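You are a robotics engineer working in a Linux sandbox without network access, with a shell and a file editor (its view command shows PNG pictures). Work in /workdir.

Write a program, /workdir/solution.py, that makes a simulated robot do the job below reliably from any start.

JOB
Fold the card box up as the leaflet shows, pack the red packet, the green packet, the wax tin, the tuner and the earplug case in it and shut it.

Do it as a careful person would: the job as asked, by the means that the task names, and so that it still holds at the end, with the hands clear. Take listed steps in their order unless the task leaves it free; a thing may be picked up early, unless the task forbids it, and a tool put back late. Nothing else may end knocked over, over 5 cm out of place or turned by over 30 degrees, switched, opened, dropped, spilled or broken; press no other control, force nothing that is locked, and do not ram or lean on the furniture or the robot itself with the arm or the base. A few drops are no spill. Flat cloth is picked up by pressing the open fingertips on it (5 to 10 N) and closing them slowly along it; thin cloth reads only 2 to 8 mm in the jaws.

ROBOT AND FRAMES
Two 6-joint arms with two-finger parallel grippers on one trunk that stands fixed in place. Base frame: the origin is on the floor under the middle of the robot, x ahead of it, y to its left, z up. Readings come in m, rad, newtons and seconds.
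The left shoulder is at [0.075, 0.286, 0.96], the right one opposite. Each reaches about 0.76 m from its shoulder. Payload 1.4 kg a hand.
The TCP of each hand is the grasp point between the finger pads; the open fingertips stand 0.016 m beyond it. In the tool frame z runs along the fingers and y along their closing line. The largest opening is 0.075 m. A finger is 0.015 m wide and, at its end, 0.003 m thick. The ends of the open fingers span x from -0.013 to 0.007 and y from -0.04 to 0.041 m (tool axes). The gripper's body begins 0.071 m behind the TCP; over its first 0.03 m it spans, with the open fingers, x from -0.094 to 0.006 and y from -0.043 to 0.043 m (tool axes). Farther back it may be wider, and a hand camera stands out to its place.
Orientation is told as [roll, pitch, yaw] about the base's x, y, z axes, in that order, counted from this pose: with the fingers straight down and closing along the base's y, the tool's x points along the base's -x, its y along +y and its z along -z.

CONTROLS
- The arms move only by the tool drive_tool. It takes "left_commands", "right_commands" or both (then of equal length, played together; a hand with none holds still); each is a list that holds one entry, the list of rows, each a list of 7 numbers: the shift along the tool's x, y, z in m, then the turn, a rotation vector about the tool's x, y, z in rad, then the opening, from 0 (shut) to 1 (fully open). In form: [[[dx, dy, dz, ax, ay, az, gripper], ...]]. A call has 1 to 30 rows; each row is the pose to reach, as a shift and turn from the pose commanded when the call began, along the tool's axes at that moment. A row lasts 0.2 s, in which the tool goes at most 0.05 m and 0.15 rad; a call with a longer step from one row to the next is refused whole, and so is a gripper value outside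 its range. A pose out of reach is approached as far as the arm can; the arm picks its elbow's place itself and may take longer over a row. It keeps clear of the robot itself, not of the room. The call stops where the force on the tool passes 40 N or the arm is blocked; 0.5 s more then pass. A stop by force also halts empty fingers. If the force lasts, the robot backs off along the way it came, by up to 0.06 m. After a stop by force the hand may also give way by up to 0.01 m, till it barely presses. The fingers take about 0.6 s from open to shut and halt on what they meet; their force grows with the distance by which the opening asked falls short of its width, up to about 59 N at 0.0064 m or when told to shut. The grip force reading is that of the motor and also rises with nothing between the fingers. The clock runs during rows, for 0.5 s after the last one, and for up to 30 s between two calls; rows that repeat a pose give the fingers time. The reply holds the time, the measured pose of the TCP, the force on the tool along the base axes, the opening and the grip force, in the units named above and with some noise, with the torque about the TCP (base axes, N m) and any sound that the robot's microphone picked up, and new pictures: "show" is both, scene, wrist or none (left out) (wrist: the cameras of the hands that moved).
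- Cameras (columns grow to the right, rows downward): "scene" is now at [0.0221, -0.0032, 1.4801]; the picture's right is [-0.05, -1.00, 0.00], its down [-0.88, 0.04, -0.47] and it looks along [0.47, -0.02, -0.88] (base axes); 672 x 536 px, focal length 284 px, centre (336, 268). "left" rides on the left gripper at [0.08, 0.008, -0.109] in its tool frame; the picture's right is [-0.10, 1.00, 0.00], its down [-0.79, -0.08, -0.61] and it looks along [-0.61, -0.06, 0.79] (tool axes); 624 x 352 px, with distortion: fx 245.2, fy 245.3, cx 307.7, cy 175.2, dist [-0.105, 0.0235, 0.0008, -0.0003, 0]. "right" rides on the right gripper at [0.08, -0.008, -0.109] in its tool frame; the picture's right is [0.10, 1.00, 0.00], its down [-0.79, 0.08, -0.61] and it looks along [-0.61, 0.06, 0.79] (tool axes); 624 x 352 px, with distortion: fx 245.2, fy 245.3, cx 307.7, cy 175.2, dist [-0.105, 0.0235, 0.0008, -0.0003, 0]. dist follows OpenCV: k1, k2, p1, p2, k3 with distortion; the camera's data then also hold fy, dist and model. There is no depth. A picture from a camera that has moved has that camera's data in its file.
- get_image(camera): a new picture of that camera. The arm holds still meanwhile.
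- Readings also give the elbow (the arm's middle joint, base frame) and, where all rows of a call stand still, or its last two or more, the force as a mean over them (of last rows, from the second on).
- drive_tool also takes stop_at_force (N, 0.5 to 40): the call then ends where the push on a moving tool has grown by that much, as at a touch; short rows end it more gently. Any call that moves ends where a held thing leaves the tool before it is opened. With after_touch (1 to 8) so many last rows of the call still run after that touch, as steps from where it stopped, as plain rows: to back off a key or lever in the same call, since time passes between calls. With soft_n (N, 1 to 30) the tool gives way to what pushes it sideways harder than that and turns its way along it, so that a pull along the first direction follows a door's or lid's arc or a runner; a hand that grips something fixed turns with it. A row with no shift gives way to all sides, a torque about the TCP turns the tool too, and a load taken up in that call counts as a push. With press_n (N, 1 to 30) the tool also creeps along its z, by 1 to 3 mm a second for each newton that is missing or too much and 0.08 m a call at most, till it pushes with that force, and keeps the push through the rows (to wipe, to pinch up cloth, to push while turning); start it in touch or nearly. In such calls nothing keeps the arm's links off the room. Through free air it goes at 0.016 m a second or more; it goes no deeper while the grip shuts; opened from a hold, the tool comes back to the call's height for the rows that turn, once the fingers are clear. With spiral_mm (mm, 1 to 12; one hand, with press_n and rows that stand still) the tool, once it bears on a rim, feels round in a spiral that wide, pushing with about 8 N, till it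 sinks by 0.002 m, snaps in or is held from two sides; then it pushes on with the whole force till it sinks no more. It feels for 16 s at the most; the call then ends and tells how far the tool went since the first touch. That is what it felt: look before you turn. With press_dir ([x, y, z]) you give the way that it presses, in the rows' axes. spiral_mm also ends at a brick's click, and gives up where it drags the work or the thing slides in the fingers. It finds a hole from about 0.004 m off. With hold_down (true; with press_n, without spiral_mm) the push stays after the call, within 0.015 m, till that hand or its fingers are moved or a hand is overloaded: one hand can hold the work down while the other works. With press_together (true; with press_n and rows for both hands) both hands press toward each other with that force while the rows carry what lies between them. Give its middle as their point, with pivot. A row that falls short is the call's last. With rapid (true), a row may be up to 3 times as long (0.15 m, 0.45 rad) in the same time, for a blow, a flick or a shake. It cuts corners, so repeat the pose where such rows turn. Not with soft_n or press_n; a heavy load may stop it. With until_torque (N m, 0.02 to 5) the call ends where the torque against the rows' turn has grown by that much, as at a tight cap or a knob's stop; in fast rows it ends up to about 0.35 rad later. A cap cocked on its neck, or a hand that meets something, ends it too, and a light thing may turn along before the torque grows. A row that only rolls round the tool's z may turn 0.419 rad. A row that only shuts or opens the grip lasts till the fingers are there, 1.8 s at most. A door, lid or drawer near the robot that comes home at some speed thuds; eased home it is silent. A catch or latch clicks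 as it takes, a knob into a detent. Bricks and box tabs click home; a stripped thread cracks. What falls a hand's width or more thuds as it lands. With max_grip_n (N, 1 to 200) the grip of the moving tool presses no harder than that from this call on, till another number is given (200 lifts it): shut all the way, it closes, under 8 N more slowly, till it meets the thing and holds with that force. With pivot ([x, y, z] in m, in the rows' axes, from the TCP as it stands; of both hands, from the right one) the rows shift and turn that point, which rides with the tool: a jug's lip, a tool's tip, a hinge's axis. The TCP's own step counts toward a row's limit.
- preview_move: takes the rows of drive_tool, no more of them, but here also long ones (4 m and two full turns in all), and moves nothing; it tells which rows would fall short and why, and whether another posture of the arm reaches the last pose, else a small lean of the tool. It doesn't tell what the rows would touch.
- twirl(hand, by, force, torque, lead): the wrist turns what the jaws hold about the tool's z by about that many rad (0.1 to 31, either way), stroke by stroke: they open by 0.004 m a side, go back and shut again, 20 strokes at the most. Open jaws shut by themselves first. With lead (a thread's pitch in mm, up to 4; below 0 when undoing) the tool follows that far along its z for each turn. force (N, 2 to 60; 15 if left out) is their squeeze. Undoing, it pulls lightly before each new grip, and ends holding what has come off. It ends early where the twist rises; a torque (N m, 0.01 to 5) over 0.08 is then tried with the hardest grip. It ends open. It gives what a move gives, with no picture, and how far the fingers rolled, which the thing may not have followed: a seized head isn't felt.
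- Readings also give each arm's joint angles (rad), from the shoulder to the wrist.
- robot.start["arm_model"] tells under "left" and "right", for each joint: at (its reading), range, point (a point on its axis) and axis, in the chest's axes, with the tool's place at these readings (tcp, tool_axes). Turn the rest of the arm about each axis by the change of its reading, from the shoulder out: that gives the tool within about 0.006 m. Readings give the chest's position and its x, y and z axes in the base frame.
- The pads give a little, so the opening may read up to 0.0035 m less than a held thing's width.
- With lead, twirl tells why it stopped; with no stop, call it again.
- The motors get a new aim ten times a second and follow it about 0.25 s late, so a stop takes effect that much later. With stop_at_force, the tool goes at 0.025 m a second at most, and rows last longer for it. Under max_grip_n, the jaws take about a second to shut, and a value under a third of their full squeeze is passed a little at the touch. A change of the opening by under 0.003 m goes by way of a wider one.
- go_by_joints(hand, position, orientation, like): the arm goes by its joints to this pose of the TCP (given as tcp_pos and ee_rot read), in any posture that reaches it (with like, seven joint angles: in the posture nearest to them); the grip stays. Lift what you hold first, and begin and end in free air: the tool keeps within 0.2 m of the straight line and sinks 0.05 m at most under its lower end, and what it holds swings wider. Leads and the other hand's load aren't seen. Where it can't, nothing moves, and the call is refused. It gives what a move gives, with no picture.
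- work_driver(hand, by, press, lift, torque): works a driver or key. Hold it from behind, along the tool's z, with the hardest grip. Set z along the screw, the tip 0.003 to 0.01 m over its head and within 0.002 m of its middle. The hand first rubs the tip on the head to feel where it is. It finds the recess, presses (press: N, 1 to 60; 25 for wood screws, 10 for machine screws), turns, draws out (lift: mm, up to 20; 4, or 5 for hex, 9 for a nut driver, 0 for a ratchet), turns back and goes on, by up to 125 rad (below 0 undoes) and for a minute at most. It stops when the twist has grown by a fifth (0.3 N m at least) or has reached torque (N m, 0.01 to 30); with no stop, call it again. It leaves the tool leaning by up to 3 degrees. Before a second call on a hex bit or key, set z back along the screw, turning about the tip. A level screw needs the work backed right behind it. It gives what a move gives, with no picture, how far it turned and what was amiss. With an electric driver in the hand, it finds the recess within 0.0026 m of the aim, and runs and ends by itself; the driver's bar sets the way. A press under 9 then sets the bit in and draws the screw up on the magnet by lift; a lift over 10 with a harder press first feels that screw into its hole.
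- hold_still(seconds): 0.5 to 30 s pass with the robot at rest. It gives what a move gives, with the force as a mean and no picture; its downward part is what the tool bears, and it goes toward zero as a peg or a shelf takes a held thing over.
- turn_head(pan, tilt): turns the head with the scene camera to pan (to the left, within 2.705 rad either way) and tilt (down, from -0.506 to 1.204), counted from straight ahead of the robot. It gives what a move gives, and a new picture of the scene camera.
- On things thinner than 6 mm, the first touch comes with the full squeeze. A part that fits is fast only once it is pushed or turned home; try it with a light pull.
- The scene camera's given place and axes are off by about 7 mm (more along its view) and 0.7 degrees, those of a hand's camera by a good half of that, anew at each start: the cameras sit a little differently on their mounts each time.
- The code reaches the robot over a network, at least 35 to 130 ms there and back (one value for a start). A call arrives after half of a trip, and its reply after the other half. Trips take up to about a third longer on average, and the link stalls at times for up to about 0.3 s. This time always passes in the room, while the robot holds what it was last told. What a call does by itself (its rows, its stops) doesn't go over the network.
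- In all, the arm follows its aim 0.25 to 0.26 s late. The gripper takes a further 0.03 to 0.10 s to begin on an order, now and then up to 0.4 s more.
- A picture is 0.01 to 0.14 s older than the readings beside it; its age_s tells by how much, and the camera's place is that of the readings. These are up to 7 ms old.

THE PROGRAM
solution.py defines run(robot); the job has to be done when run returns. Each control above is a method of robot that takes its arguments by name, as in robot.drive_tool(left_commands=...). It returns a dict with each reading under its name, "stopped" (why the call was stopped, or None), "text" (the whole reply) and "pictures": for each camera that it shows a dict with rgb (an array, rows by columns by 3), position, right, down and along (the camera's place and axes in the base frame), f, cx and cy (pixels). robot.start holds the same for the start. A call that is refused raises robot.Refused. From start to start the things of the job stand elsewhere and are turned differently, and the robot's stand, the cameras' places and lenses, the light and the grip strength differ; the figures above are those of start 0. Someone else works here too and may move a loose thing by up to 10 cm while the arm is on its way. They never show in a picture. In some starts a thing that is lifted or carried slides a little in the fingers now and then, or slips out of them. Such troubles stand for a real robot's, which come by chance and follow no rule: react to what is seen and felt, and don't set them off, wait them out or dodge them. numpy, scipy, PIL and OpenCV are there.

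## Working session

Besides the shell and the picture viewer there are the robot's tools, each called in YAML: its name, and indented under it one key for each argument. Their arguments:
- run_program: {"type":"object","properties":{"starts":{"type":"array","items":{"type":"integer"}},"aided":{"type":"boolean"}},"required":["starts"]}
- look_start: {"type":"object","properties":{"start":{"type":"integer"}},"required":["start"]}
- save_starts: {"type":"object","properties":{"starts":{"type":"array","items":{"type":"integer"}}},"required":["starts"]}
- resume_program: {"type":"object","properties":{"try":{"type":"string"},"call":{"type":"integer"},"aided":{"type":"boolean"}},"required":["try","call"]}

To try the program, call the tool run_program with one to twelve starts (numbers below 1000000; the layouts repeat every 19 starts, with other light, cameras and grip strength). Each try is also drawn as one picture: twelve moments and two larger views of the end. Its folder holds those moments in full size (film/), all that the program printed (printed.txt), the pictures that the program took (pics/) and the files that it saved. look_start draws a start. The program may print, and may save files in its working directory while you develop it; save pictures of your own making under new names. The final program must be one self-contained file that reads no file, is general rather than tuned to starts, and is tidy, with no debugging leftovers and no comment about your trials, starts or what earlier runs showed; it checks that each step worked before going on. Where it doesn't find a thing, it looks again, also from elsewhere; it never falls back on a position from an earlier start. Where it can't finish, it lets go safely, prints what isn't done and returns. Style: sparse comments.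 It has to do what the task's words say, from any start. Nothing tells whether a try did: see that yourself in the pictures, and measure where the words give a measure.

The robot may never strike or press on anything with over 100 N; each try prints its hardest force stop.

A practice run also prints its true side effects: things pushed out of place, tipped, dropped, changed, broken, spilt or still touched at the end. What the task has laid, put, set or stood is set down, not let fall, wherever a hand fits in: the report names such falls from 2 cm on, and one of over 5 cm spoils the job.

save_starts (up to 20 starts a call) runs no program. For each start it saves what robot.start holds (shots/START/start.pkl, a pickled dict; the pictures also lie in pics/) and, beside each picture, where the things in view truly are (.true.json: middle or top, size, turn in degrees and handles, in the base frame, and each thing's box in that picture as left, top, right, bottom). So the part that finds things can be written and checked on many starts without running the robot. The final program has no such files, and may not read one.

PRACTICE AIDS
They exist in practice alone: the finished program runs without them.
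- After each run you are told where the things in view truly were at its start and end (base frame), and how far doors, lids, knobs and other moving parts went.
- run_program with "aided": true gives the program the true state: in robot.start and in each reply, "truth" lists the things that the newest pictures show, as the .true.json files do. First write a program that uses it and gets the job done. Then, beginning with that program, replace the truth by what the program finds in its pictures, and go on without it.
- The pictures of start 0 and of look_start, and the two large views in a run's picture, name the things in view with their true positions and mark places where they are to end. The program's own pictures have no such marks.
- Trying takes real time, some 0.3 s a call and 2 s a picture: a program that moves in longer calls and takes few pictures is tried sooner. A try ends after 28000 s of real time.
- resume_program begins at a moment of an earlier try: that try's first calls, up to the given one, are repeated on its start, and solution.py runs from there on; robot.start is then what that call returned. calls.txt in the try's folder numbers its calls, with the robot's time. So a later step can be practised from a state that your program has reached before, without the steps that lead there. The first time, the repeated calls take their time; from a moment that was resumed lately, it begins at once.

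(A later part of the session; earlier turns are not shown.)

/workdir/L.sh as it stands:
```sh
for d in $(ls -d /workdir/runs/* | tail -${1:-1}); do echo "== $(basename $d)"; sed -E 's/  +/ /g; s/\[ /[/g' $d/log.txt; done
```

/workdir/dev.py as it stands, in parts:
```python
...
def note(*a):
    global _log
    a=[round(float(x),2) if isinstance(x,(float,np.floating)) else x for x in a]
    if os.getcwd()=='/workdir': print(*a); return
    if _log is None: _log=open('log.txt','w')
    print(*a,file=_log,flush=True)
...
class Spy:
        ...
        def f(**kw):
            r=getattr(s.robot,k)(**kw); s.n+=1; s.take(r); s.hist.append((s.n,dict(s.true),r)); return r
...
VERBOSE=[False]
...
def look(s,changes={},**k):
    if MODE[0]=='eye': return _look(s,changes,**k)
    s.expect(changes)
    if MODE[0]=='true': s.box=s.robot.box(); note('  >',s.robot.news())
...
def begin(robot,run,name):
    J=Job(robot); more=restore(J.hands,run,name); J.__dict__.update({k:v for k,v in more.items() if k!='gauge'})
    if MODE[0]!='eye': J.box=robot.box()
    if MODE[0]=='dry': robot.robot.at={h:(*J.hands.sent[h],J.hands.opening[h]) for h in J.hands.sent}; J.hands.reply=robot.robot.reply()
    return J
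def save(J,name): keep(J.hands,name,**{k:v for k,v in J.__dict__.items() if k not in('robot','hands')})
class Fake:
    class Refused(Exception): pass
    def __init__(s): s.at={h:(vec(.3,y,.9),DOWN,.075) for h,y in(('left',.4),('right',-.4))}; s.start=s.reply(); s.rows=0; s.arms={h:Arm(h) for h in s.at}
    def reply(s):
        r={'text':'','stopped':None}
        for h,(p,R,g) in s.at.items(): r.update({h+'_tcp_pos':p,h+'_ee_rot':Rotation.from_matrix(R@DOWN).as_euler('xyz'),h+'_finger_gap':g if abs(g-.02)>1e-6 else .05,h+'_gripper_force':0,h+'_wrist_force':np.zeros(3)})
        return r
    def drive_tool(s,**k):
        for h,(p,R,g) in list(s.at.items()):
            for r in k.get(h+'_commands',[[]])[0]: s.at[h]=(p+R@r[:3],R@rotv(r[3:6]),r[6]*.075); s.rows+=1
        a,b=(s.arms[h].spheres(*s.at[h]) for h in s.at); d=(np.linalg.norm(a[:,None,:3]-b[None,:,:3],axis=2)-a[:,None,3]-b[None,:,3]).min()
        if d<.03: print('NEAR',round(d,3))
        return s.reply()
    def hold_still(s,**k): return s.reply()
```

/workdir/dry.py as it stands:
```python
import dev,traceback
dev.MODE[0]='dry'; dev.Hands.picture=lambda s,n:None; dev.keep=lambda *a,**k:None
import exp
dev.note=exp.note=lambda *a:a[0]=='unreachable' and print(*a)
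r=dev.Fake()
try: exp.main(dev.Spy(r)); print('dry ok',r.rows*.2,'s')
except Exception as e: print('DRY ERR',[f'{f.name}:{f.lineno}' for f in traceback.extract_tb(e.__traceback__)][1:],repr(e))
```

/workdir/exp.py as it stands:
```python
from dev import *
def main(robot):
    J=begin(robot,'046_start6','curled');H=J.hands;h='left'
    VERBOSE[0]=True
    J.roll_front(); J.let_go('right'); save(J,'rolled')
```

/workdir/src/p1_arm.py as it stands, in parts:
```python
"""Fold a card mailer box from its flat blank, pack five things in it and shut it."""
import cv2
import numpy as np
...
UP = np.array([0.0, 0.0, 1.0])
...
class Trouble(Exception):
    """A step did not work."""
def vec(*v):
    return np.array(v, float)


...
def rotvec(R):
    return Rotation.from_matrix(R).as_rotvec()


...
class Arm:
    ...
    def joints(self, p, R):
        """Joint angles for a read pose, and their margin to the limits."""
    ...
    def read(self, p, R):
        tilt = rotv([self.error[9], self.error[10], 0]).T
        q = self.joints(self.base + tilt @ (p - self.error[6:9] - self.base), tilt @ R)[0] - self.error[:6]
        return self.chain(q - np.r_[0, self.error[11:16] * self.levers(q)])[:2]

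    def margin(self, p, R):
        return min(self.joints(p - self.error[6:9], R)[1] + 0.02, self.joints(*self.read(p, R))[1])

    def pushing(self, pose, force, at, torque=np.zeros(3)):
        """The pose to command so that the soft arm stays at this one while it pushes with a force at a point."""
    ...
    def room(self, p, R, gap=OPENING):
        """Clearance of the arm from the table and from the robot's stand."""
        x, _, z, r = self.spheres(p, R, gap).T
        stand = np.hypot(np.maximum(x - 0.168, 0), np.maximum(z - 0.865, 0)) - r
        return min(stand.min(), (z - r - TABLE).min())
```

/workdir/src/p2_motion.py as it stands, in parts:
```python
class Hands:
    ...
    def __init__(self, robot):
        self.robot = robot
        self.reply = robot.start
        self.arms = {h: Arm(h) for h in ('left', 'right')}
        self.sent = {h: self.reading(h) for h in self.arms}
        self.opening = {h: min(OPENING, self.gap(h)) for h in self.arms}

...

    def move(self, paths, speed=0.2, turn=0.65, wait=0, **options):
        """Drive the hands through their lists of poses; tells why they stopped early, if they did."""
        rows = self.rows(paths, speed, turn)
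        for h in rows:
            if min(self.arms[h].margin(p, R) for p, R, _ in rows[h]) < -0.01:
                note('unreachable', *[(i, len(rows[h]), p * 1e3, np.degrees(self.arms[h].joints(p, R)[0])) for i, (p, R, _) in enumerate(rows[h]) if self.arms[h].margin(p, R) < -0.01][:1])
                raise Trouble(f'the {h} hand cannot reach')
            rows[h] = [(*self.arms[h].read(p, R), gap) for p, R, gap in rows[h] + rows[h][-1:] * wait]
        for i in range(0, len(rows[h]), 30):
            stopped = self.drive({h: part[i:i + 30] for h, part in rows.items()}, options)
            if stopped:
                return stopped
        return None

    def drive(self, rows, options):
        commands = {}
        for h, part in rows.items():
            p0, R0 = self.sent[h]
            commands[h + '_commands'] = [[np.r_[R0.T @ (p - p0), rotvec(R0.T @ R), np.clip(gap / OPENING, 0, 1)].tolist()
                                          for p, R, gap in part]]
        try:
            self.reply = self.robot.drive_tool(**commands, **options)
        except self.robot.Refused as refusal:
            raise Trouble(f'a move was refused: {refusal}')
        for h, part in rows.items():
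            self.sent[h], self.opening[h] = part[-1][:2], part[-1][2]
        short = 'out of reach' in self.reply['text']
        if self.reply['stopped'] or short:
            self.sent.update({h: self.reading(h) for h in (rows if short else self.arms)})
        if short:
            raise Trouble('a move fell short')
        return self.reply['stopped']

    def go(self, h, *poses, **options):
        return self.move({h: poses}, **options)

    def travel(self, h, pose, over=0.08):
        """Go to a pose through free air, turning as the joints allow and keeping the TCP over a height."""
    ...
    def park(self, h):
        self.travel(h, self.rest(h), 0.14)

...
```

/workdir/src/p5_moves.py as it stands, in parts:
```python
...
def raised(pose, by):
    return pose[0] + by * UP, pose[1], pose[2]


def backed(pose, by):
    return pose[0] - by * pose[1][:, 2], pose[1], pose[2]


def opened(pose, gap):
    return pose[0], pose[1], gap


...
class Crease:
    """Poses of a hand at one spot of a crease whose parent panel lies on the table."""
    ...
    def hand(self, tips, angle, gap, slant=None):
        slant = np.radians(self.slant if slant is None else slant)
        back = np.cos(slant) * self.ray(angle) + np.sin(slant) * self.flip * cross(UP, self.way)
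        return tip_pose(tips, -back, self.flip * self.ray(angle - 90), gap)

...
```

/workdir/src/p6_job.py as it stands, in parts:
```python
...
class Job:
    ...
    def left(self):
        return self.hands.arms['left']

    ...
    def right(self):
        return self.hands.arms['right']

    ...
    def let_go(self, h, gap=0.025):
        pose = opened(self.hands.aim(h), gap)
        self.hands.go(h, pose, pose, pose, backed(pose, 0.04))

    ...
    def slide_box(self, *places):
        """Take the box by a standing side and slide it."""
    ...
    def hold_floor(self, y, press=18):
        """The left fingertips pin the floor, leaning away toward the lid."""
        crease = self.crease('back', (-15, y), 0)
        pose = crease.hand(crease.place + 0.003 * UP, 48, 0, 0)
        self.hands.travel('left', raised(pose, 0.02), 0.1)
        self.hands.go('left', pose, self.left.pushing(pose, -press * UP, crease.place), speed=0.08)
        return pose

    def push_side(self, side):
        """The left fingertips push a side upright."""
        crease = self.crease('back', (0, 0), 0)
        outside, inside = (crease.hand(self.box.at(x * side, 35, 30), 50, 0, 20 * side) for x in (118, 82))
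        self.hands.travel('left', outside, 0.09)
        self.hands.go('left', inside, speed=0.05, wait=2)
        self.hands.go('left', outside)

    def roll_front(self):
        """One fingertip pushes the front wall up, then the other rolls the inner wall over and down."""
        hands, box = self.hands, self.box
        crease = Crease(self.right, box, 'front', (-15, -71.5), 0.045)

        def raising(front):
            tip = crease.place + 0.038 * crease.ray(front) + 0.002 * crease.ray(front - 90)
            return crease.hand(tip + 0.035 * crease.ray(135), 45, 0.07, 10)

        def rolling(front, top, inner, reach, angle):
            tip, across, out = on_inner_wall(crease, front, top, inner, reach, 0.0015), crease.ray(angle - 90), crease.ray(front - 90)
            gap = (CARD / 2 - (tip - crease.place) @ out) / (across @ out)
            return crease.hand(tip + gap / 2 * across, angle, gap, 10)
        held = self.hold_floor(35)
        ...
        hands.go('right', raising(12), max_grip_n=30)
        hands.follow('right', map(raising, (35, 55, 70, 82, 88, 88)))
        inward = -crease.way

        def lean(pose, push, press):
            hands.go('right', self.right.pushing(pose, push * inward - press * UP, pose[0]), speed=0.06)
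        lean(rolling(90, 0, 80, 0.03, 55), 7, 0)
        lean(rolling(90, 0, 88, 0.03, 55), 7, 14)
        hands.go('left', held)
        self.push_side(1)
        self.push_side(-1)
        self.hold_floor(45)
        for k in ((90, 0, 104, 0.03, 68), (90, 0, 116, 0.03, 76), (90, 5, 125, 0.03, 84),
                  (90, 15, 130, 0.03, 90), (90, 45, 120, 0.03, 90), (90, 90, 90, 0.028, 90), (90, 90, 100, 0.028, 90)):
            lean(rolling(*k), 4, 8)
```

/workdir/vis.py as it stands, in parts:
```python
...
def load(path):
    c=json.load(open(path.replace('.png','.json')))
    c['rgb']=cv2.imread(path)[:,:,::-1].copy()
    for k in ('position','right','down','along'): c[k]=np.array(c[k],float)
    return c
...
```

```bash
cd /workdir; python3 - <<'E'
s=open('dev.py').read()
s=s.replace("s.rows+=1\n","""s.rows+=1; m=min(m,s.arms[h].room(*s.at[h]) if s.at[h][0][2]>.72 else 1)
            if m<.004: print('ROOM',h,round(m,3),s.at[h][0]*1e3)
""").replace("            for r in k.get(h+'_commands'","            m=1\n            for r in k.get(h+'_commands'")
open('dev.py','w').write(s)
s=open('src/p6_job.py').read()
s=s.replace("Crease(self.right, box, 'front', (-15, -71.5), 0.045)","Crease(self.right, box, 'front', (10, -71.5), 0.045)")
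open('src/p6_job.py','w').write(s)
E
python3 dry.py
```

```text
ROOM left -0.024 [212.6 201.  754.7]
ROOM left -0.021 [248.6 201.8 754.9]
ROOM left -0.024 [212.6 201.  754.7]
ROOM left -0.006 [311.8 216.2 754.3]
dry ok 24.200000000000003 s
```

```bash
cd /workdir; python3 - <<'E'
s=open('src/p6_job.py').read()
i=s.index("    def push_side"); j=s.index("    def roll_front")
s=s[:i]+'''    def hold_side(self, side, press):
        """The left hand grips a side, sets it upright and holds the box down by it."""
        crease = self.crease('right side' if side > 0 else 'left side', (91.5 * side, 58), 0.045)
        crease.flip = side
        start, upright = (crease.hand(crease.place + 0.024 * crease.ray(a), a, 0, 30) for a in (80, 92))
        self.hands.travel('left', opened(backed(start, 0.04), 0.03), 0.1)
        self.hands.go('left', opened(start, 0.03), start, max_grip_n=200, wait=3)
        self.hands.go('left', self.left.pushing(upright, -press * UP - crease.way, upright[0]), speed=0.08)
        return upright

'''+s[j:]
s=s.replace("""        self.push_side(1)
        self.push_side(-1)
        self.hold_floor(45)
""","""        hands.go('left', self.hold_side(-1, 0))
        self.let_go('left')
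        held = self.hold_side(1, 8)
""")
open('src/p6_job.py','w').write(s)
E
python3 dry.py
```

```text
ROOM left -0.006 [225.2 240.2 800.6]
ROOM left -0.008 [231.2 216.9 765.4]
NEAR 0.024
NEAR 0.011
NEAR 0.013
NEAR 0.016
NEAR 0.018
NEAR 0.028
dry ok 25.8 s
```

```bash
cd /workdir; cat > exp.py <<'E'
from dev import *
def main(robot):
    J=begin(robot,'046_start6','curled');H=J.hands;h='left'
    J.slide_box(vec(.35,.165,0))
    VERBOSE[0]=True
    J.roll_front(); J.let_go('right'); save(J,'rolled')
E
sed -i "s/'front', (10, -71.5)/'front', (-5, -71.5)/" src/p6_job.py; python3 dry.py
```

```text
NEAR 0.027
NEAR 0.016
NEAR 0.018
NEAR 0.02
NEAR 0.023
dry ok 28.6 s
```

resume_program:
  try: "046_start6"
  call: 152
  aided: true

```text
start 6: the program ran to its end; ended at 494 s after 33 calls; force stops 0; side effects: kit box front is still touched; kit box inner is still touched; kit box right side is still touched; kit box right back ear is still touched; picture: runs/050_start6/film.png
truly, at the start (base frame, m): card box middle [0.347, 0.179, 0.721], turned -74.0 degrees; red packet middle [0.553, -0.138, 0.734], turned -120.0 degrees; card box inside top [0.349, 0.179, 0.723], turned -74.0 degrees; green packet middle [0.509, -0.216, 0.734], turned -120.0 degrees; wax tin middle [0.494, -0.102, 0.734], turned -120.0 degrees; tuner middle [0.449, -0.18, 0.734], turned -120.0 degrees; earplug case middle [0.412, -0.108, 0.734], turned -120.0 degrees; card box right side middle [0.379, 0.069, 0.721], turned to 0.0 degrees (shut 90.0, open 0.0); card box back wall middle [0.438, 0.205, 0.721], turned to -0.0 degrees (shut 90.0, open 0.0); card box right back ear middle [0.469, 0.095, 0.721], turned to 0.0 degrees (shut 90.0, open 0.0); card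 box front wall middle [0.257, 0.152, 0.721], turned to -0.0 degrees (shut 90.0, open 0.0); card box right front ear middle [0.286, 0.042, 0.721], turned to -0.0 degrees (shut 90.0, open 0.0); card box wall top middle [0.232, 0.145, 0.721], turned to -0.0 degrees (shut 90.0, open 0.0); card box left side middle [0.316, 0.288, 0.721], turned to 0.0 degrees (shut 90.0, open 0.0); card box inner wall middle [0.207, 0.138, 0.721], turned to 0.0 degrees (shut 90.0, open 0.0); card box lid middle [0.523, 0.229, 0.721], turned to 0.0 degrees (shut 90.0, open 0.0)
truly, at the end (base frame, m): card box middle [0.333, 0.144, 0.728], turned 0.0 degrees; red packet middle [0.553, -0.138, 0.734], turned -120.0 degrees; card box inside top [0.333, 0.145, 0.729], turned 0.0 degrees; green packet middle [0.509, -0.216, 0.734], turned -120.0 degrees; wax tin middle [0.494, -0.102, 0.734], turned -120.0 degrees; tuner middle [0.449, -0.18, 0.734], turned -120.0 degrees; earplug case middle [0.412, -0.108, 0.734], turned -120.0 degrees; card box inner wall middle [0.335, 0.087, 0.762], turned to 118.1 degrees (shut 90.0, open 0.0); card box front wall middle [0.334, 0.072, 0.753], turned to 88.3 degrees (shut 90.0, open 0.0); card box wall top middle [0.335, 0.074, 0.778], turned to 30.6 degrees (shut 90.0, open 0.0); card box right back ear middle [0.423, 0.239, 0.743], turned to 1.6 degrees (shut 90.0, open 0.0); card box left front ear middle [0.271, 0.076, 0.756], turned to 89.4 degrees (shut 90.0, open 0.0); card box right front ear middle [0.396, 0.076, 0.749], turned to 89.6 degrees (shut 90.0, open 0.0); card box right side middle [0.424, 0.145, 0.746], turned to 92.1 degrees (shut 90.0, open 0.0); card box back wall middle [0.332, 0.238, 0.725], turned to 2.2 degrees (shut 90.0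, open 0.0); card box left side middle [0.241, 0.144, 0.754], turned to 88.1 degrees (shut 90.0, open 0.0)
truly, parts that move: card box right side turns from 90 (shut) to 0 (open) degrees: 0 at the start, 0 to 92.1 on the way, 92.1 at the end; card box back wall turns from 90 (shut) to 0 (open) degrees: -0 at the start, -0.2 to 2.2 on the way, 2.2 at the end; card box right back ear turns from 90 (shut) to 0 (open) degrees: 0 at the start, -0.8 to 1.6 on the way, 1.6 at the end; card box front wall turns from 90 (shut) to 0 (open) degrees: -0 at the start, -0 to 93.8 on the way, 88.3 at the end; card box right front ear turns from 90 (shut) to 0 (open) degrees: -0 at the start, -0 to 104.3 on the way, 89.6 at the end; card box wall top turns from 90 (shut) to 0 (open) degrees: -0 at the start, -0.3 to 51.1 on the way, 30.6 at the end; card box left side turns from 90 (shut) to 0 (open) degrees: 0 at the start, 0 to 91 on the way, 88.1 at the end; card box inner wall turns from 90 (shut) to 0 (open) degrees: 0 at the start, 0 to 132.8 on the way, 118.1 at the end
```

```bash
cd /workdir; sh L.sh | tail -n +12
```

```text
14 r(-5.5,-49.5,64.0) e(1,-24,-23) F(0,-6,-1) g70.3/2 front=86 rfe=94 inner=78 lfe=89
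15 r(-6.1,-53.5,55.2) e(-3,-26,-20) F(2,-4,-1) g38.4/2 rs=75 front=94 rfe=104 inner=76 lfe=106
16 r(-9.0,-54.8,45.4) e(21,22,43) F(-2,-7,14) g38.7/4 rfe=102 top=1 inner=79 lfe=102
17 l(-19.0,33.8,6.7) e(-4,-1,2) F(1,1,-2) g0.0/39 rs=76 inner=80
18 l(-99.2,77.0,60.4) e(2,-1,1) F(0,1,2) g29.5/0 inner=85
19 l(-96.6,55.0,25.3) e(1,-0,0) F(-2,2,6) g2.4/51 rs=79 front=92 ls=80 inner=91
20 l(-91.8,56.0,24.9) e(-7,1,-2) F(-3,0,3) g1.9/50 front=91 rfe=100 top=5 ls=90 lfe=101
21 l(-92.0,55.5,25.2) e(1,0,-0) F(-2,0,-0) g1.9/51 inner=93 lfe=96
22 l(-93.3,74.8,58.6) e(-3,-1,-1) F(0,-0,-2) g25.1/0 rfe=90 ls=85 inner=116 lfe=90
23 l(99.3,78.0,62.0) e(-2,-1,3) F(-5,-0,0) g30.2/0 rs=83
24 l(96.4,62.3,30.1) e(1,3,5) F(0,2,3) g2.3/51 inner=118 z=2
25 l(90.2,63.7,28.9) e(24,-3,22) F(2,3,12) g2.2/51 rs=92 rbe=1 front=88 z=-0
26 r(-10.0,-58.1,26.7) e(4,3,6) F(2,2,-0) g36.3/1 inner=124
27 r(-9.6,-58.0,23.7) e(3,-2,5) F(-2,-4,2) g28.5/2 y=151 front=90 top=7 ls=87 inner=133
28 r(-9.5,-57.3,22.1) e(1,-6,8) F(-2,-5,4) g26.8/8 top=11
29 r(-9.0,-59.4,20.7) e(1,-10,11) F(-1,-5,5) g22.1/7 top=22 inner=131
30 r(-8.5,-61.8,20.4) e(1,-10,17) F(3,3,6) g16.2/9 top=34 ls=88 inner=128
31 r(-8.6,-64.3,18.9) e(1,-9,20) F(2,3,8) g12.2/16 top=45 inner=126
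32 r(-8.8,-65.6,17.7) e(1,-8,18) F(-2,-5,8) g9.5/27 top=51
33 r(-6.6,-57.2,24.0) e(3,-5,-15) F(7,9,-1) g27.8/1 x=333 y=144 back=2 front=88 top=31 inner=118 z=6 tilt=3
KEEP rolled 33
```

```bash
cd /workdir
python3 - <<'E'
s=open('src/p6_job.py').read()
i=s.index("        hands.go('left', held)")
s=s[:i]+'''        for _ in range(15):
            hands.go('right', hands.aim('right'), wait=20)
            if hands.pose('right')[0][2] < TABLE + 0.048:
                break
        for k in ((90, 0, 116, 0.03, 76), (90, 5, 125, 0.03, 84), (90, 15, 130, 0.03, 90), (90, 45, 120, 0.03, 90)):
            lean(rolling(*k), 3, 4)
        hands.go('right', rolling(82, 10, 115, 0.03, 88), backed(rolling(82, 10, 115, 0.03, 88), 0.04))
        hands.go('left', held, raised(held, 0.06))
        hands.park('right')
        self.look({'front': 88, 'top': 30, 'inner': 118, 'left side': 88, 'right side': 88})

    def click_front(self):
        """Squeeze the double wall and press its top down with the heel of the hand."""
        hands, crease = self.hands, self.crease('front', (-55, -68), 0.045)
        tips = crease.place + 0.012 * UP
        wide = crease.hand(tips - 0.016 * crease.way, 90, 0.06, -15)
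        hands.travel('left', raised(wide, 0.045), 0.1)
        hands.go('left', wide, crease.hand(tips, 90, 0.008, -15), speed=0.05, max_grip_n=15, wait=3)
        pose = crease.hand(tips, 88, 0.008, -27)
        heel = pose[0] + pose[1] @ [-0.09, 0, -0.071]
        for press in (0, 8, 14, 20, 26, 32, 38):
            hands.go('left', self.left.pushing(pose, -press * UP, heel), speed=0.05)
        hands.go('left', pose)
        hands.go('left', wide, raised(wide, 0.05))
'''
open('src/p6_job.py','w').write(s)
E
cat > exp.py <<'E'
from dev import *
def main(robot):
    J=begin(robot,'046_start6','curled');H=J.hands;h='left'
    J.slide_box(vec(.35,.165,0))
    VERBOSE[0]=True
    J.roll_front(); save(J,'rolled')
    J.slide_box(vec(.31,.33,0))
    J.click_front(); save(J,'clicked')
E
python3 dry.py
```

```text
dry ok 42.0 s
```

resume_program:
  try: "046_start6"
  call: 152
  aided: true

```text
start 6: the program ran to its end; ended at 574 s after 53 calls; force stops 0; side effects: none; picture: runs/051_start6/film.png
truly, at the start (base frame, m): card box middle [0.347, 0.179, 0.721], turned -74.0 degrees; red packet middle [0.553, -0.138, 0.734], turned -120.0 degrees; card box inside top [0.349, 0.179, 0.723], turned -74.0 degrees; green packet middle [0.509, -0.216, 0.734], turned -120.0 degrees; wax tin middle [0.494, -0.102, 0.734], turned -120.0 degrees; tuner middle [0.449, -0.18, 0.734], turned -120.0 degrees; earplug case middle [0.412, -0.108, 0.734], turned -120.0 degrees; card box right side middle [0.379, 0.069, 0.721], turned to 0.0 degrees (shut 90.0, open 0.0); card box back wall middle [0.438, 0.205, 0.721], turned to -0.0 degrees (shut 90.0, open 0.0); card box right back ear middle [0.469, 0.095, 0.721], turned to 0.0 degrees (shut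 90.0, open 0.0); card box front wall middle [0.257, 0.152, 0.721], turned to -0.0 degrees (shut 90.0, open 0.0); card box right front ear middle [0.286, 0.042, 0.721], turned to -0.0 degrees (shut 90.0, open 0.0); card box wall top middle [0.232, 0.145, 0.721], turned to -0.0 degrees (shut 90.0, open 0.0); card box left side middle [0.316, 0.288, 0.721], turned to 0.0 degrees (shut 90.0, open 0.0); card box inner wall middle [0.207, 0.138, 0.721], turned to 0.0 degrees (shut 90.0, open 0.0); card box lid middle [0.523, 0.229, 0.721], turned to 0.0 degrees (shut 90.0, open 0.0)
truly, at the end (base frame, m): card box middle [0.319, 0.354, 0.722], turned -2.0 degrees; red packet middle [0.553, -0.138, 0.734], turned -120.0 degrees; green packet middle [0.509, -0.216, 0.734], turned -120.0 degrees; wax tin middle [0.494, -0.102, 0.734], turned -120.0 degrees; tuner middle [0.449, -0.18, 0.734], turned -120.0 degrees; earplug case middle [0.412, -0.108, 0.734], turned -120.0 degrees; card box left front ear middle [0.247, 0.275, 0.747], turned to 62.3 degrees (shut 90.0, open 0.0); card box inner wall middle [0.315, 0.237, 0.758], turned to 82.8 degrees (shut 90.0, open 0.0); card box wall top middle [0.315, 0.236, 0.735], turned to 1.4 degrees (shut 90.0, open 0.0); card box front wall middle [0.316, 0.261, 0.728], turned to 16.2 degrees (shut 90.0, open 0.0); card box left side middle [0.224, 0.357, 0.744], turned to 82.6 degrees (shut 90.0, open 0.0); card box right front ear middle [0.386, 0.27, 0.747], turned to 61.1 degrees (shut 90.0, open 0.0); card box right side middle [0.413, 0.351, 0.744], turned to 82.7 degrees (shut 90.0, open 0.0); card box left back ear middle [0.227, 0.451, 0.744], turned to -0.7 degrees (shut 90.0, open 0.0); card box back wall middle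 [0.322, 0.449, 0.722], turned to -0.1 degrees (shut 90.0, open 0.0); card box right back ear middle [0.416, 0.445, 0.744], turned to -0.7 degrees (shut 90.0, open 0.0)
truly, parts that move: card box right side turns from 90 (shut) to 0 (open) degrees: 0 at the start, 0 to 83.4 on the way, 82.7 at the end; card box back wall turns from 90 (shut) to 0 (open) degrees: -0 at the start, -1.2 to 2 on the way, -0.1 at the end; card box right back ear turns from 90 (shut) to 0 (open) degrees: 0 at the start, -0.8 to 0 on the way, -0.7 at the end; card box front wall turns from 90 (shut) to 0 (open) degrees: -0 at the start, -0 to 93.1 on the way, 16.2 at the end; card box right front ear turns from 90 (shut) to 0 (open) degrees: -0 at the start, -0 to 102.3 on the way, 61.1 at the end; card box wall top turns from 90 (shut) to 0 (open) degrees: -0 at the start, -0.3 to 9.3 on the way, 1.4 at the end; card box left side turns from 90 (shut) to 0 (open) degrees: 0 at the start, 0 to 91 on the way, 82.6 at the end; card box inner wall turns from 90 (shut) to 0 (open) degrees: 0 at the start, 0 to 119 on the way, 82.8 at the end
```

```bash
cd /workdir; sh L.sh | tail -n +13
```

```text
15 r(-6.1,-52.4,56.2) e(-3,-25,-19) F(-1,-8,-3) g44.1/2 rs=75 front=93 rfe=100 inner=76 lfe=100
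16 r(-8.9,-55.4,45.1) e(21,21,42) F(-1,-5,14) g38.5/3 rfe=102 top=2 inner=79 lfe=102
17 r(-9.0,-55.3,42.6) e(21,21,40) F(0,-5,13) g38.4/4 rs=77 inner=85
18 r(-8.9,-55.4,40.9) e(21,22,38) F(0,-5,11) g38.7/4 ls=78 inner=88
19 r(-7.5,-61.6,44.6) e(0,0,0) F(-0,-1,2) g37.8/1 y=160 rs=78 front=85 rfe=88 inner=94 lfe=88 stopped in row 11 (right hand): the held thing left the tool; the commanded pose is now th
20 r(-7.3,-61.6,44.6) e(0,0,-0) F(0,-2,2) g37.8/0 
21 r(-7.3,-61.5,44.6) e(0,0,0) F(-0,-1,1) g37.8/0 
22 r(-7.3,-61.4,44.6) e(0,0,0) F(0,-2,1) g37.8/0 
23 r(-7.3,-61.3,44.6) e(0,0,0) F(0,-1,2) g37.8/0 
24 r(-7.3,-61.3,44.6) e(0,0,0) F(-0,-1,1) g37.8/0 
25 r(-7.3,-61.2,44.7) e(0,1,0) F(0,-2,2) g37.8/0 
26 r(-7.3,-61.1,44.6) e(0,1,0) F(-1,-2,1) g37.8/0 
27 r(-7.5,-61.2,44.7) e(0,1,0) F(0,-1,1) g37.8/0 
28 r(-7.5,-61.2,44.7) e(0,1,0) F(-1,-2,1) g37.8/0 
29 r(-7.5,-61.1,44.7) e(0,1,0) F(-1,-1,1) g37.8/0 
30 r(-7.5,-61.0,44.7) e(0,1,0) F(-0,-1,2) g37.8/0 
31 r(-7.5,-61.1,44.8) e(0,1,0) F(1,-1,1) g37.9/0 
32 r(-6.9,-58.0,40.7) e(2,1,10) F(-1,-4,5) g30.4/0 rs=81 front=90 rfe=90 top=5 ls=81 inner=108 lfe=90
33 r(-6.6,-58.6,40.2) e(2,-1,14) F(-4,-9,7) g27.0/6 top=7 inner=112
34 r(-6.3,-59.1,39.8) e(2,-2,18) F(-4,-8,8) g24.1/18 rs=82 top=9 ls=82 inner=114
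35 r(-5.9,-60.5,39.8) e(2,-0,25) F(3,2,12) g21.2/27 inner=119
36 r(-12.5,-74.2,74.1) e(-2,-0,-6) F(1,-1,-2) g28.1/0 front=52 rfe=81 top=2 inner=83 lfe=82
37 l(-14.3,28.3,56.6) e(1,1,-8) F(3,3,-4) g0.0/39 
38 r(-26.1,-646.5,196.3) e(0,1,2) F(2,-1,0) g74.9/0 
 > 
KEEP rolled 38
39 l(101.9,16.6,58.1) e(2,1,-3) F(2,-0,0) g29.6/0 
40 l(95.4,17.4,21.2) e(2,3,-0) F(-0,1,3) g1.8/51 y=162 front=51
41 l(94.1,20.2,22.4) e(5,2,1) F(3,-2,0) g1.8/51 x=315 y=312
42 l(93.5,19.7,56.8) e(-1,1,-4) F(-3,0,-2) g25.1/0 
 > 
43 l(-54.2,-48.9,55.9) e(1,3,-3) F(-0,1,5) g59.7/0 front=43 rfe=78 top=4 inner=110 lfe=78
44 l(-52.4,-101.0,13.1) e(2,5,-0) F(-0,-1,7) g32.3/9 x=324 y=345 yaw=-5 rs=81 front=30 rfe=72 top=2 ls=74 inner=93 lfe=60
45 l(-49.2,-101.5,34.7) e(7,3,21) F(-4,-2,19) g30.4/14 x=326 top=4 lfe=59 z=18 tilt=10
46 l(-50.5,-101.6,32.4) e(14,2,28) F(-4,-4,26) g30.5/14 front=28 top=5
47 l(-52.5,-101.6,28.8) e(17,2,31) F(-4,-4,30) g30.6/15 back=1 front=27
48 l(-54.5,-101.6,26.5) e(20,2,36) F(-5,-4,34) g30.9/18 front=24 top=6 ls=76 inner=95 lfe=57 z=16
49 l(-57.9,-103.8,8.6) e(23,-1,24) F(-0,-6,27) g33.0/16 x=324 yaw=-2 rs=83 back=-1 front=2 rfe=60 top=1 ls=91 inner=115 lfe=52 z=2 tilt=2
50 l(-60.2,-103.2,5.9) e(27,-1,28) F(-0,-7,31) g33.0/16 
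51 l(-60.4,-103.6,5.3) e(32,-2,33) F(0,-7,35) g33.0/16 
52 l(-57.8,-102.6,14.0) e(4,1,1) F(1,-3,2) g33.0/17 y=347
53 l(-57.4,-92.6,57.7) e(-2,3,-6) F(4,-1,-3) g59.6/0 x=319 y=354 front=16 rfe=61 ls=83 inner=83 lfe=62 z=0 tilt=0
KEEP clicked 53
```

```bash
cd /workdir
python3 - <<'E'
s=open('src/p2_motion.py').read()
i=s.index("    def move(self"); j=s.index("    def drive(self")
s=s[:i]+'''    def move(self, paths, speed=0.2, turn=0.65, wait=0, **options):
        """Drive the hands through their lists of poses; tells why they stopped early, if they did."""
        rows = {h: part + part[-1:] * wait for h, part in self.rows(paths, speed, turn).items()}
        for h in rows:
            if min(self.arms[h].margin(p, R) for p, R, _ in rows[h]) < -0.01:
                note('unreachable', *[(i, len(rows[h]), p * 1e3, np.degrees(self.arms[h].joints(p, R)[0])) for i, (p, R, _) in enumerate(rows[h]) if self.arms[h].margin(p, R) < -0.01][:1])
                raise Trouble(f'the {h} hand cannot reach')
        for i in range(0, len(rows[h]), 30):
            stopped = self.drive({h: [(*self.arms[h].read(p, R), gap) for p, R, gap in part[i:i + 30]]
                                  for h, part in rows.items()}, options)
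            if stopped and 'left the tool' in stopped and not self.carrying:
                row = re.search(r'in row (\\d+)', self.reply['text'])
                done = min(i + (int(row[1]) if row else 30), len(rows[h]) - 1)
                return self.move({h: part[done:] for h, part in rows.items()}, 0.2, 0.65, **options)
            if stopped:
                return stopped
        return None

'''+s[j:]
s=s.replace("        self.reply = robot.start\n","        self.reply, self.carrying = robot.start, False\n")
open('src/p2_motion.py','w').write(s)
s=open('src/p1_arm.py').read().replace("import cv2","import re\n\nimport cv2")
open('src/p1_arm.py','w').write(s)
s=open('src/p6_job.py').read()
i=s.index("        for _ in range(15):")
s=s[:i]+'''        hands.go('left', held)
        hands.go('left', self.hold_side(1, 0))
        self.let_go('left')
        held = self.hold_side(-1, 8)
        for k in ((90, 0, 116, 0.03, 76), (90, 5, 125, 0.03, 84), (90, 15, 130, 0.032, 90), (90, 45, 120, 0.034, 90)):
            lean(rolling(*k), 3, 4)
        pose = crease.hand(crease.place + 0.013 * UP + 0.0035 * inward, 90, 0.008, -24)
        heel = pose[0] + pose[1] @ [-0.09, 0, -0.065]
        for press in (0, 8, 14, 20, 26, 32):
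            hands.go('right', self.right.pushing(pose, -press * UP + 2 * inward, heel), speed=0.05, max_grip_n=20)
        hands.move({'right': [pose], 'left': [held]})
        self.let_go('left')
        self.let_go('right')
'''
s=s.replace("'front', (-5, -71.5), 0.045)","'front', (45, -71.5), 0.045)\n        crease.flip = 1").replace("45, 0.07, 10)","45, 0.07, -12)").replace("angle, gap, 10)","angle, gap, -18)")
open('src/p6_job.py','w').write(s)
E
cat > exp.py <<'E'
from dev import *
def main(robot):
    J=begin(robot,'046_start6','curled');H=J.hands;h='left'
    J.slide_box(vec(.34,.17,-22))
    VERBOSE[0]=True
    J.roll_front(); save(J,'rolled')
E
python3 dry.py
```

```text
ROOM right 0.0 [306.5  87.7 742.1]
unreachable (6, 10, array([327. , 280.8, 804.5]), array([  -6.9,   15.8,  131. ,   42.4,   60.1, -123.5]))
DRY ERR ['main:6', 'roll_front:157', 'hold_side:125', 'travel:97', 'go:81', 'move:49'] Trouble('the left hand cannot reach')
```

```bash
cd /workdir; python3 - <<'E'
s=open('src/p6_job.py').read()
s=s.replace("        crease.flip = side\n","").replace("crease.ray(a), a, 0, 30) for a in (80, 92))","crease.ray(a), a, 0, 25 * side * crease.flip) for a in (80, 92))")
s=s.replace("45, 0.07, -12)","45, 0.07, -5)")
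open('src/p6_job.py','w').write(s)
E
python3 dry.py
```

```text
ROOM right 0.0 [306.5  87.7 742.1]
NEAR 0.024
NEAR 0.001
NEAR -0.018
NEAR -0.021
NEAR -0.028
NEAR -0.019
NEAR -0.001
NEAR 0.02
NEAR -0.027
NEAR 0.007
NEAR -0.011
dry ok 36.6 s
```

```bash
cd /workdir; python3 - <<'E'
s=open('src/p6_job.py').read()
s=s.replace("self.hold_side(1, 0)","self.hold_side(-1, 0)").replace("self.hold_side(-1, 8)","self.hold_side(1, 8)")
open('src/p6_job.py','w').write(s)
s=open('dev.py').read()
s=s.replace("-a[:,None,3]-b[None,:,3]).min()","-a[:,None,3]-b[None,:,3]);w=np.unravel_index(d.argmin(),d.shape);d=d.min()")
s=s.replace("print('NEAR',round(d,3))","print('NEAR',round(d,3),*w,where())").replace("s.at[h][0]*1e3)","s.at[h][0]*1e3,where())")
s=s.replace("class Fake:","def where():\n    import traceback\n    return [f'{f.name}:{f.lineno}' for f in traceback.extract_stack() if 'p6' in f.filename or 'p7' in f.filename or 'p8' in f.filename]\nclass Fake:")
open('dev.py','w').write(s)
E
python3 dry.py
```

```text
ROOM right 0.0 [306.5  87.7 742.1] ['roll_front:152', 'lean:150']
NEAR 0.03 17 17 ['roll_front:158', 'lean:150']
dry ok 36.800000000000004 s
```

resume_program:
  try: "046_start6"
  call: 152
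  aided: true

```text
start 6: the program ran to its end; ended at 467 s after 14 calls; force stops 0; side effects: kit box is still touched; kit box roll is still touched; picture: runs/052_start6/film.png
truly, at the start (base frame, m): card box middle [0.347, 0.179, 0.721], turned -74.0 degrees; red packet middle [0.553, -0.138, 0.734], turned -120.0 degrees; card box inside top [0.349, 0.179, 0.723], turned -74.0 degrees; green packet middle [0.509, -0.216, 0.734], turned -120.0 degrees; wax tin middle [0.494, -0.102, 0.734], turned -120.0 degrees; tuner middle [0.449, -0.18, 0.734], turned -120.0 degrees; earplug case middle [0.412, -0.108, 0.734], turned -120.0 degrees; card box right side middle [0.379, 0.069, 0.721], turned to 0.0 degrees (shut 90.0, open 0.0); card box back wall middle [0.438, 0.205, 0.721], turned to -0.0 degrees (shut 90.0, open 0.0); card box right back ear middle [0.469, 0.095, 0.721], turned to 0.0 degrees (shut 90.0, open 0.0); card box front wall middle [0.257, 0.152, 0.721], turned to -0.0 degrees (shut 90.0, open 0.0); card box right front ear middle [0.286, 0.042, 0.721], turned to -0.0 degrees (shut 90.0, open 0.0); card box wall top middle [0.232, 0.145, 0.721], turned to -0.0 degrees (shut 90.0, open 0.0); card box left side middle [0.316, 0.288, 0.721], turned to 0.0 degrees (shut 90.0, open 0.0); card box inner wall middle [0.207, 0.138, 0.721], turned to 0.0 degrees (shut 90.0, open 0.0); card box lid middle [0.523, 0.229, 0.721], turned to 0.0 degrees (shut 90.0, open 0.0)
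truly, at the end (base frame, m): card box middle [0.344, 0.169, 0.725], turned -19.0 degrees; red packet middle [0.553, -0.138, 0.734], turned -120.0 degrees; card box inside top [0.345, 0.171, 0.726], turned -19.0 degrees; green packet middle [0.509, -0.216, 0.734], turned -120.0 degrees; wax tin middle [0.494, -0.102, 0.734], turned -120.0 degrees; earplug case middle [0.412, -0.108, 0.734], turned -120.0 degrees; card box right front ear middle [0.39, 0.074, 0.758], turned to 72.4 degrees (shut 90.0, open 0.0); card box inner wall middle [0.313, 0.077, 0.782], turned to 77.8 degrees (shut 90.0, open 0.0); card box wall top middle [0.31, 0.068, 0.761], turned to 0.6 degrees (shut 90.0, open 0.0); card box front wall middle [0.316, 0.086, 0.743], turned to 41.4 degrees (shut 90.0, open 0.0); card box back wall middle [0.375, 0.259, 0.722], turned to 1.4 degrees (shut 90.0, open 0.0); card box left side middle [0.252, 0.202, 0.747], turned to 75.5 degrees (shut 90.0, open 0.0); card box left back ear middle [0.282, 0.29, 0.743], turned to -0.8 degrees (shut 90.0, open 0.0); card box right side middle [0.438, 0.138, 0.746], turned to 69.4 degrees (shut 90.0, open 0.0); card box left front ear middle [0.254, 0.123, 0.756], turned to 77.7 degrees (shut 90.0, open 0.0); card box right back ear middle [0.469, 0.226, 0.742], turned to -0.8 degrees (shut 90.0, open 0.0)
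truly, parts that move: card box right side turns from 90 (shut) to 0 (open) degrees: 0 at the start, 0 to 75.6 on the way, 69.4 at the end; card box back wall turns from 90 (shut) to 0 (open) degrees: -0 at the start, -0.2 to 1.4 on the way, 1.4 at the end; card box right back ear turns from 90 (shut) to 0 (open) degrees: 0 at the start, -0.8 to 0 on the way, -0.8 at the end; card box front wall turns from 90 (shut) to 0 (open) degrees: -0 at the start, -0 to 71.6 on the way, 41.4 at the end; card box right front ear turns from 90 (shut) to 0 (open) degrees: -0 at the start, -0 to 82.1 on the way, 72.4 at the end; card box wall top turns from 90 (shut) to 0 (open) degrees: -0 at the start, -0 to 1 on the way, 0.6 at the end; card box left side turns from 90 (shut) to 0 (open) degrees: 0 at the start, 0 to 76.2 on the way, 75.5 at the end; card box inner wall turns from 90 (shut) to 0 (open) degrees: 0 at the start, 0 to 82.8 on the way, 77.8 at the end
```

```bash
cd /workdir; sh L.sh | tail -n +4
```

```text
6 l(-14.6,38.5,0.8) e(-3,-24,40) F(-0,-2,17) g0.0/36 
7 r(42.0,-127.5,76.3) e(2,-1,2) F(0,-1,1) g69.4/0 
8 r(46.0,-85.6,33.6) e(1,-1,1) F(-1,-3,3) g69.4/0 
9 r(45.8,-84.1,39.5) e(1,-5,-7) F(1,0,-4) g69.6/0 front=26
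10 r(46.0,-79.2,47.1) e(2,-13,-15) F(0,-2,-3) g69.7/0 front=36
11 r(46.3,-73.0,52.6) e(3,-22,-23) F(1,-3,-1) g69.7/2 front=45
12 r(46.6,-66.4,55.2) e(5,-32,-31) F(1,-7,0) g70.2/2 front=54
13 r(46.7,-56.7,59.0) e(7,-36,-36) F(-1,-7,3) g70.2/2 front=72 rfe=82 inner=81 lfe=84
14 r(46.6,-73.7,54.9) e(0,0,0) F(0,-0,0) g69.8/0 x=344 y=169 back=1 front=41 rfe=72 inner=78 lfe=78 z=4 tilt=2 stopped in row 1 (right hand): the arm was blocked; the commanded pose is now the measured
ERR ['main:6', 'roll_front:146', 'follow:117'] Trouble('the card resists too hard')
```

```bash
cd /workdir; tail -2 runs/052_start6/calls.txt | cut -c1-400; grep -h "blocked" runs/*/log.txt | cut -c1-150 | tail -12; grep -B1 -h "blocked" runs/0[23]*/log.txt | cut -c1-120 | tail -12; python3 - <<'E'
import pickle,numpy as np
np.set_printoptions(suppress=True,precision=1)
h=pickle.load(open('/workdir/runs/052_start6/hist.pkl','rb'))
for n,t,r in h[-4:]: print(np.degrees(r['right_joint angles']),r['t'])
print(r['text'])
E
```

```text
165 465.2 s drive_tool
166 466.5 s drive_tool
70 r(-10.2,-56.7,57.1) e(0,0,0) F(3,0,5) g17.8/2 x=348 y=162 front=96 inner=74 stopped in row 2 (right hand): the arm was blocked; the commanded pose 
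19 r(-11.3,-72.6,56.0) e(0,0,0) F(2,1,4) g11.7/0 x=328 y=165 front=80 rfe=87 top=4 inner=96 lfe=87 stopped in row 2 (right hand): the arm was blocked;
14 r(46.6,-73.7,54.9) e(0,0,0) F(0,-0,0) g69.8/0 x=344 y=169 back=1 front=41 rfe=72 inner=78 lfe=78 z=4 tilt=2 stopped in row 1 (right hand): the arm 
[ 58.5  33.2   0.  132.3 -34.   88.2 -98.1] 463.3
[ 58.8  33.4   0.  130.1 -31.5  88.8 -97.9] 464.2
[ 59.2  34.1   0.  128.7 -32.   89.1 -97.8] 465.2
[ 59.1  34.5   0.  128.6 -31.6  89.2 -97.4] 466.5
t: 466.5
left_tcp_pos: [0.3366, 0.2024, 0.7354]
left_ee_rot: [-0.738, -0.065, -0.351]
left_wrist_force: [0.5, -0.4, 2.3]
left_wrist_torque: [-0.07, 0.11, 0.01]
left_finger_gap: 0.0
left_gripper_force: 36.3
left_joint angles: [0.014, 0.841, 0.0, 1.908, 0.628, 0.862, -0.449]
left_elbow: [0.2746, 0.2974, 1.1362]
right_tcp_pos: [0.3432, 0.0925, 0.8052]
right_ee_rot: [-0.843, 0.087, 2.698]
right_wrist_force: [0.0, -0.3, 0.2]
right_wrist_torque: [-0.07, 0.0, -0.05]
right_finger_gap: 0.0698
right_gripper_force: 0.2
right_joint angles: [1.031, 0.602, 0.0, 2.244, -0.552, 1.557, -1.7]
right_elbow: [0.1444, -0.1548, 1.1754]
right joints allow a turn about the tool's z of: [3.84, -0.349]
chest position: [0.0002, -0.0001, 0.96]
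chest axes: [[1.0, 0.0, 0.0], [0.0, 1.0, 0.0], [0.0, 0.0, 1.0]]
head pan, tilt: [0.101, 1.101]
stops so far: 1
stopped in row 1 (right hand): the arm was blocked; the commanded pose is now the measured one
```

```bash
cd /workdir; cat > exp.py <<'E'
from dev import *
def main(robot):
    J=begin(robot,'021_start6','cal');H=J.hands;h='left';A=J.left
    for name,r,R,step in (('vert',.44,DOWN,3),('pitch',.42,ry(-50)@rz(90)@DOWN,1.5),('lean',.33,rx(50)@DOWN,2),('pitch25',.45,ry(-25)@rz(90)@DOWN,2)):
        R=rz(20)@R; tips=A.base+rz(20)@vec(r,0,0);tips[2]=TABLE
        pose=(tips-FINGERTIP*R[:,2],R,0.)
        H.travel(h,raised(pose,.01),.1);H.go(h,pose)
        last=None
        for F in np.arange(step,40,step):
            c=A.pushing(pose,-F*UP,tips); at=H.pose(h)
            try: s=H.go(h,c,speed=.08)
            except Trouble as e: note(e);break
            if not s: at=H.pose(h)
            now=(F,np.linalg.norm(c[0]-at[0])*1e3,np.linalg.norm(rotvec(c[1]@at[1].T))*100,(A.joints(*c[:2])[0]-A.joints(*at)[0])*100,H.reply[h+'_wrist_force'])
            if s: break
            last=now
        note(name,'ok',*last);note(name,'end',*now)
        H.go(h,pose,raised(pose,.05))
E
python3 dry.py | tail -1
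```

```text
dry ok 36.4 s
```

resume_program:
  try: "021_start6"
  call: 44
  aided: true

```text
start 6: the program ran to its end; ended at 154 s after 78 calls; force stops 2, the hardest at 40 N; side effects: none; picture: runs/053_start6/film.png
truly, at the start (base frame, m): card box middle [0.347, 0.179, 0.721], turned -74.0 degrees; red packet middle [0.553, -0.138, 0.734], turned -120.0 degrees; card box inside top [0.349, 0.179, 0.723], turned -74.0 degrees; green packet middle [0.509, -0.216, 0.734], turned -120.0 degrees; wax tin middle [0.494, -0.102, 0.734], turned -120.0 degrees; tuner middle [0.449, -0.18, 0.734], turned -120.0 degrees; earplug case middle [0.412, -0.108, 0.734], turned -120.0 degrees; card box right side middle [0.379, 0.069, 0.721], turned to 0.0 degrees (shut 90.0, open 0.0); card box back wall middle [0.438, 0.205, 0.721], turned to -0.0 degrees (shut 90.0, open 0.0); card box right back ear middle [0.469, 0.095, 0.721], turned to 0.0 degrees (shut 90.0, open 0.0); card box front wall middle [0.257, 0.152, 0.721], turned to -0.0 degrees (shut 90.0, open 0.0); card box right front ear middle [0.286, 0.042, 0.721], turned to -0.0 degrees (shut 90.0, open 0.0); card box wall top middle [0.232, 0.145, 0.721], turned to -0.0 degrees (shut 90.0, open 0.0); card box left side middle [0.316, 0.288, 0.721], turned to 0.0 degrees (shut 90.0, open 0.0); card box inner wall middle [0.207, 0.138, 0.721], turned to 0.0 degrees (shut 90.0, open 0.0); card box lid middle [0.523, 0.229, 0.721], turned to 0.0 degrees (shut 90.0, open 0.0)
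truly, at the end (base frame, m): card box middle [0.347, 0.179, 0.721], turned -74.0 degrees; red packet middle [0.553, -0.138, 0.734], turned -120.0 degrees; card box inside top [0.349, 0.179, 0.723], turned -74.0 degrees; green packet middle [0.509, -0.216, 0.734], turned -120.0 degrees; wax tin middle [0.494, -0.102, 0.734], turned -120.0 degrees; tuner middle [0.449, -0.18, 0.734], turned -120.0 degrees; earplug case middle [0.412, -0.108, 0.734], turned -120.0 degrees; card box left lid wing middle [0.497, 0.33, 0.721], turned to 0.0 degrees (shut 90.0, open 0.0); card box left back ear middle [0.406, 0.314, 0.721], turned to 0.0 degrees (shut 90.0, open 0.0); card box left side middle [0.316, 0.288, 0.721], turned to 0.0 degrees (shut 90.0, open 0.0); card box lid middle [0.523, 0.229, 0.721], turned to 0.0 degrees (shut 90.0, open 0.0); card box lid flap middle [0.604, 0.253, 0.721], turned to 0.0 degrees (shut 90.0, open 0.0); card box back wall middle [0.438, 0.205, 0.721], turned to -0.0 degrees (shut 90.0, open 0.0); orange t-shirt middle [0.648, 0.672, 0.755], its own corners (two of the hem, then the upper outer ends) [[0.653, 0.752, 0.722], [0.671, 0.677, 0.721], [0.55, 0.655, 0.721], [0.721, 0.732, 0.723]], the middle of its top edge [0.596, 0.58, 0.722], 17% lying open; card box left front ear middle [0.223, 0.261, 0.721], turned to -0.0 degrees (shut 90.0, open 0.0); card box right lid wing middle [0.555, 0.13, 0.721], turned to 0.0 degrees (shut 90.0, open 0.0)
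truly, parts that move: card box right side turns from 90 (shut) to 0 (open) degrees: 0 at the start, 0 to 0 on the way, 0 at the end; card box back wall turns from 90 (shut) to 0 (open) degrees: -0 at the start, -0 to -0 on the way, -0 at the end; card box right back ear turns from 90 (shut) to 0 (open) degrees: 0 at the start, 0 to 0 on the way, 0 at the end; card box front wall turns from 90 (shut) to 0 (open) degrees: -0 at the start, -0 to -0 on the way, -0 at the end; card box right front ear turns from 90 (shut) to 0 (open) degrees: -0 at the start, -0 to -0 on the way, -0 at the end; card box wall top turns from 90 (shut) to 0 (open) degrees: -0 at the start, -0 to -0 on the way, -0 at the end; card box left side turns from 90 (shut) to 0 (open) degrees: 0 at the start, 0 to 0 on the way, 0 at the end; card box inner wall turns from 90 (shut) to 0 (open) degrees: 0 at the start, 0 to 0 on the way, 0 at the end
```

```bash
cd /workdir; sh L.sh | cut -c1-200
```

```text
== 053_start6
15 l(-214.7,185.9,-0.3) e(0,0,0) F(-1,-2,6) g0.0/35 x=347 y=179 yaw=-74 stopped in row 1 (left hand): the arm was blocked (hand on something outside); the command
vert ok 36 93.18 10.87 [0.2 15.7 8.3 -13.1 -0.2 -0. ] [2.5, 1.7, 34.2]
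vert end 39 102.12 12.0 [0.2 17.3 8.9 -14.2 -0.2 -0. ] [-1.8, 0.3, 5.5]
36 l(-214.8,174.2,10.4) e(0,0,0) F(0,-1,4) g0.0/36 stopped in row 1 (left hand): the arm was blocked (hand on something outside); the command
pitch ok 25.5 164.78 62.35 [1.1 5. 3.6 53.1 7.7 -8.1] [-14.9, -0.9, 32.5]
pitch end 27.0 174.85 65.85 [1.1 5.8 4. 55.5 8.2 -8.6] [-0.5, -0.4, 4.5]
38 l(-209.6,70.8,7.2) e(0,0,0) F(0,2,0) g0.0/0 stopped in row 25 (left hand): the force on the tool passed its limit at 40 N (the reading
lean ok 38 120.23 46.62 [0.5 11.4 3.1 -39.2 -34.5 10.4] [0.9, 1.2, 34.5]
lean end 38 120.23 46.62 [0.5 11.4 3.1 -39.2 -34.5 10.4] [0.9, 1.2, 34.5]
77 l(-215.3,199.6,1.2) e(0,0,0) F(-1,-1,8) g0.0/0 stopped in row 1 (left hand): the force on the tool passed its limit at 40 N (the readings
pitch25 ok 30 155.04 49.0 [1.1 13.5 7.9 25.5 12.4 -5.4] [-3.9, 2.5, 36.5]
pitch25 end 32 165.79 52.52 [1.1 14.6 8.4 27.3 13.3 -5.8] [-1.5, 0.5, 7.5]
```

```bash
cd /workdir
cat > exp.py <<'E'
from dev import *
def main(robot):
    J=begin(robot,'046_start6','curled');H=J.hands;h='right';A=J.right
    J.slide_box(vec(.34,.17,-22)); save(J,'R')
    held=J.hold_floor(35); pin=H.aim('left')
    C=Crease(A,J.box,'front',(45,-71.5),.045);C.flip=1
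    def raising(front,F):
        tip = C.place + 0.038 * C.ray(front) + 0.002 * C.ray(front - 90)
        return A.pushing(C.hand(tip + 0.035 * C.ray(135), 45, 0.07, -5),F*C.ray(front+80),tip)
    H.travel(h,backed(raising(12,0),.06),.1);H.go(h,raising(12,0),max_grip_n=30)
    VERBOSE[0]=True
    for k in range(2):
        H.go(h,*[raising(*k) for k in((25,2),(40,5),(55,6),(70,6))],speed=.06)
        for F in (6,7,8,9,10): 
            if H.go(h,raising(84,F),speed=.08): H.go('left',pin);break
        H.go(h,raising(45,0))
E
python3 dry.py | tail -1
```

```text
dry ok 21.6 s
```

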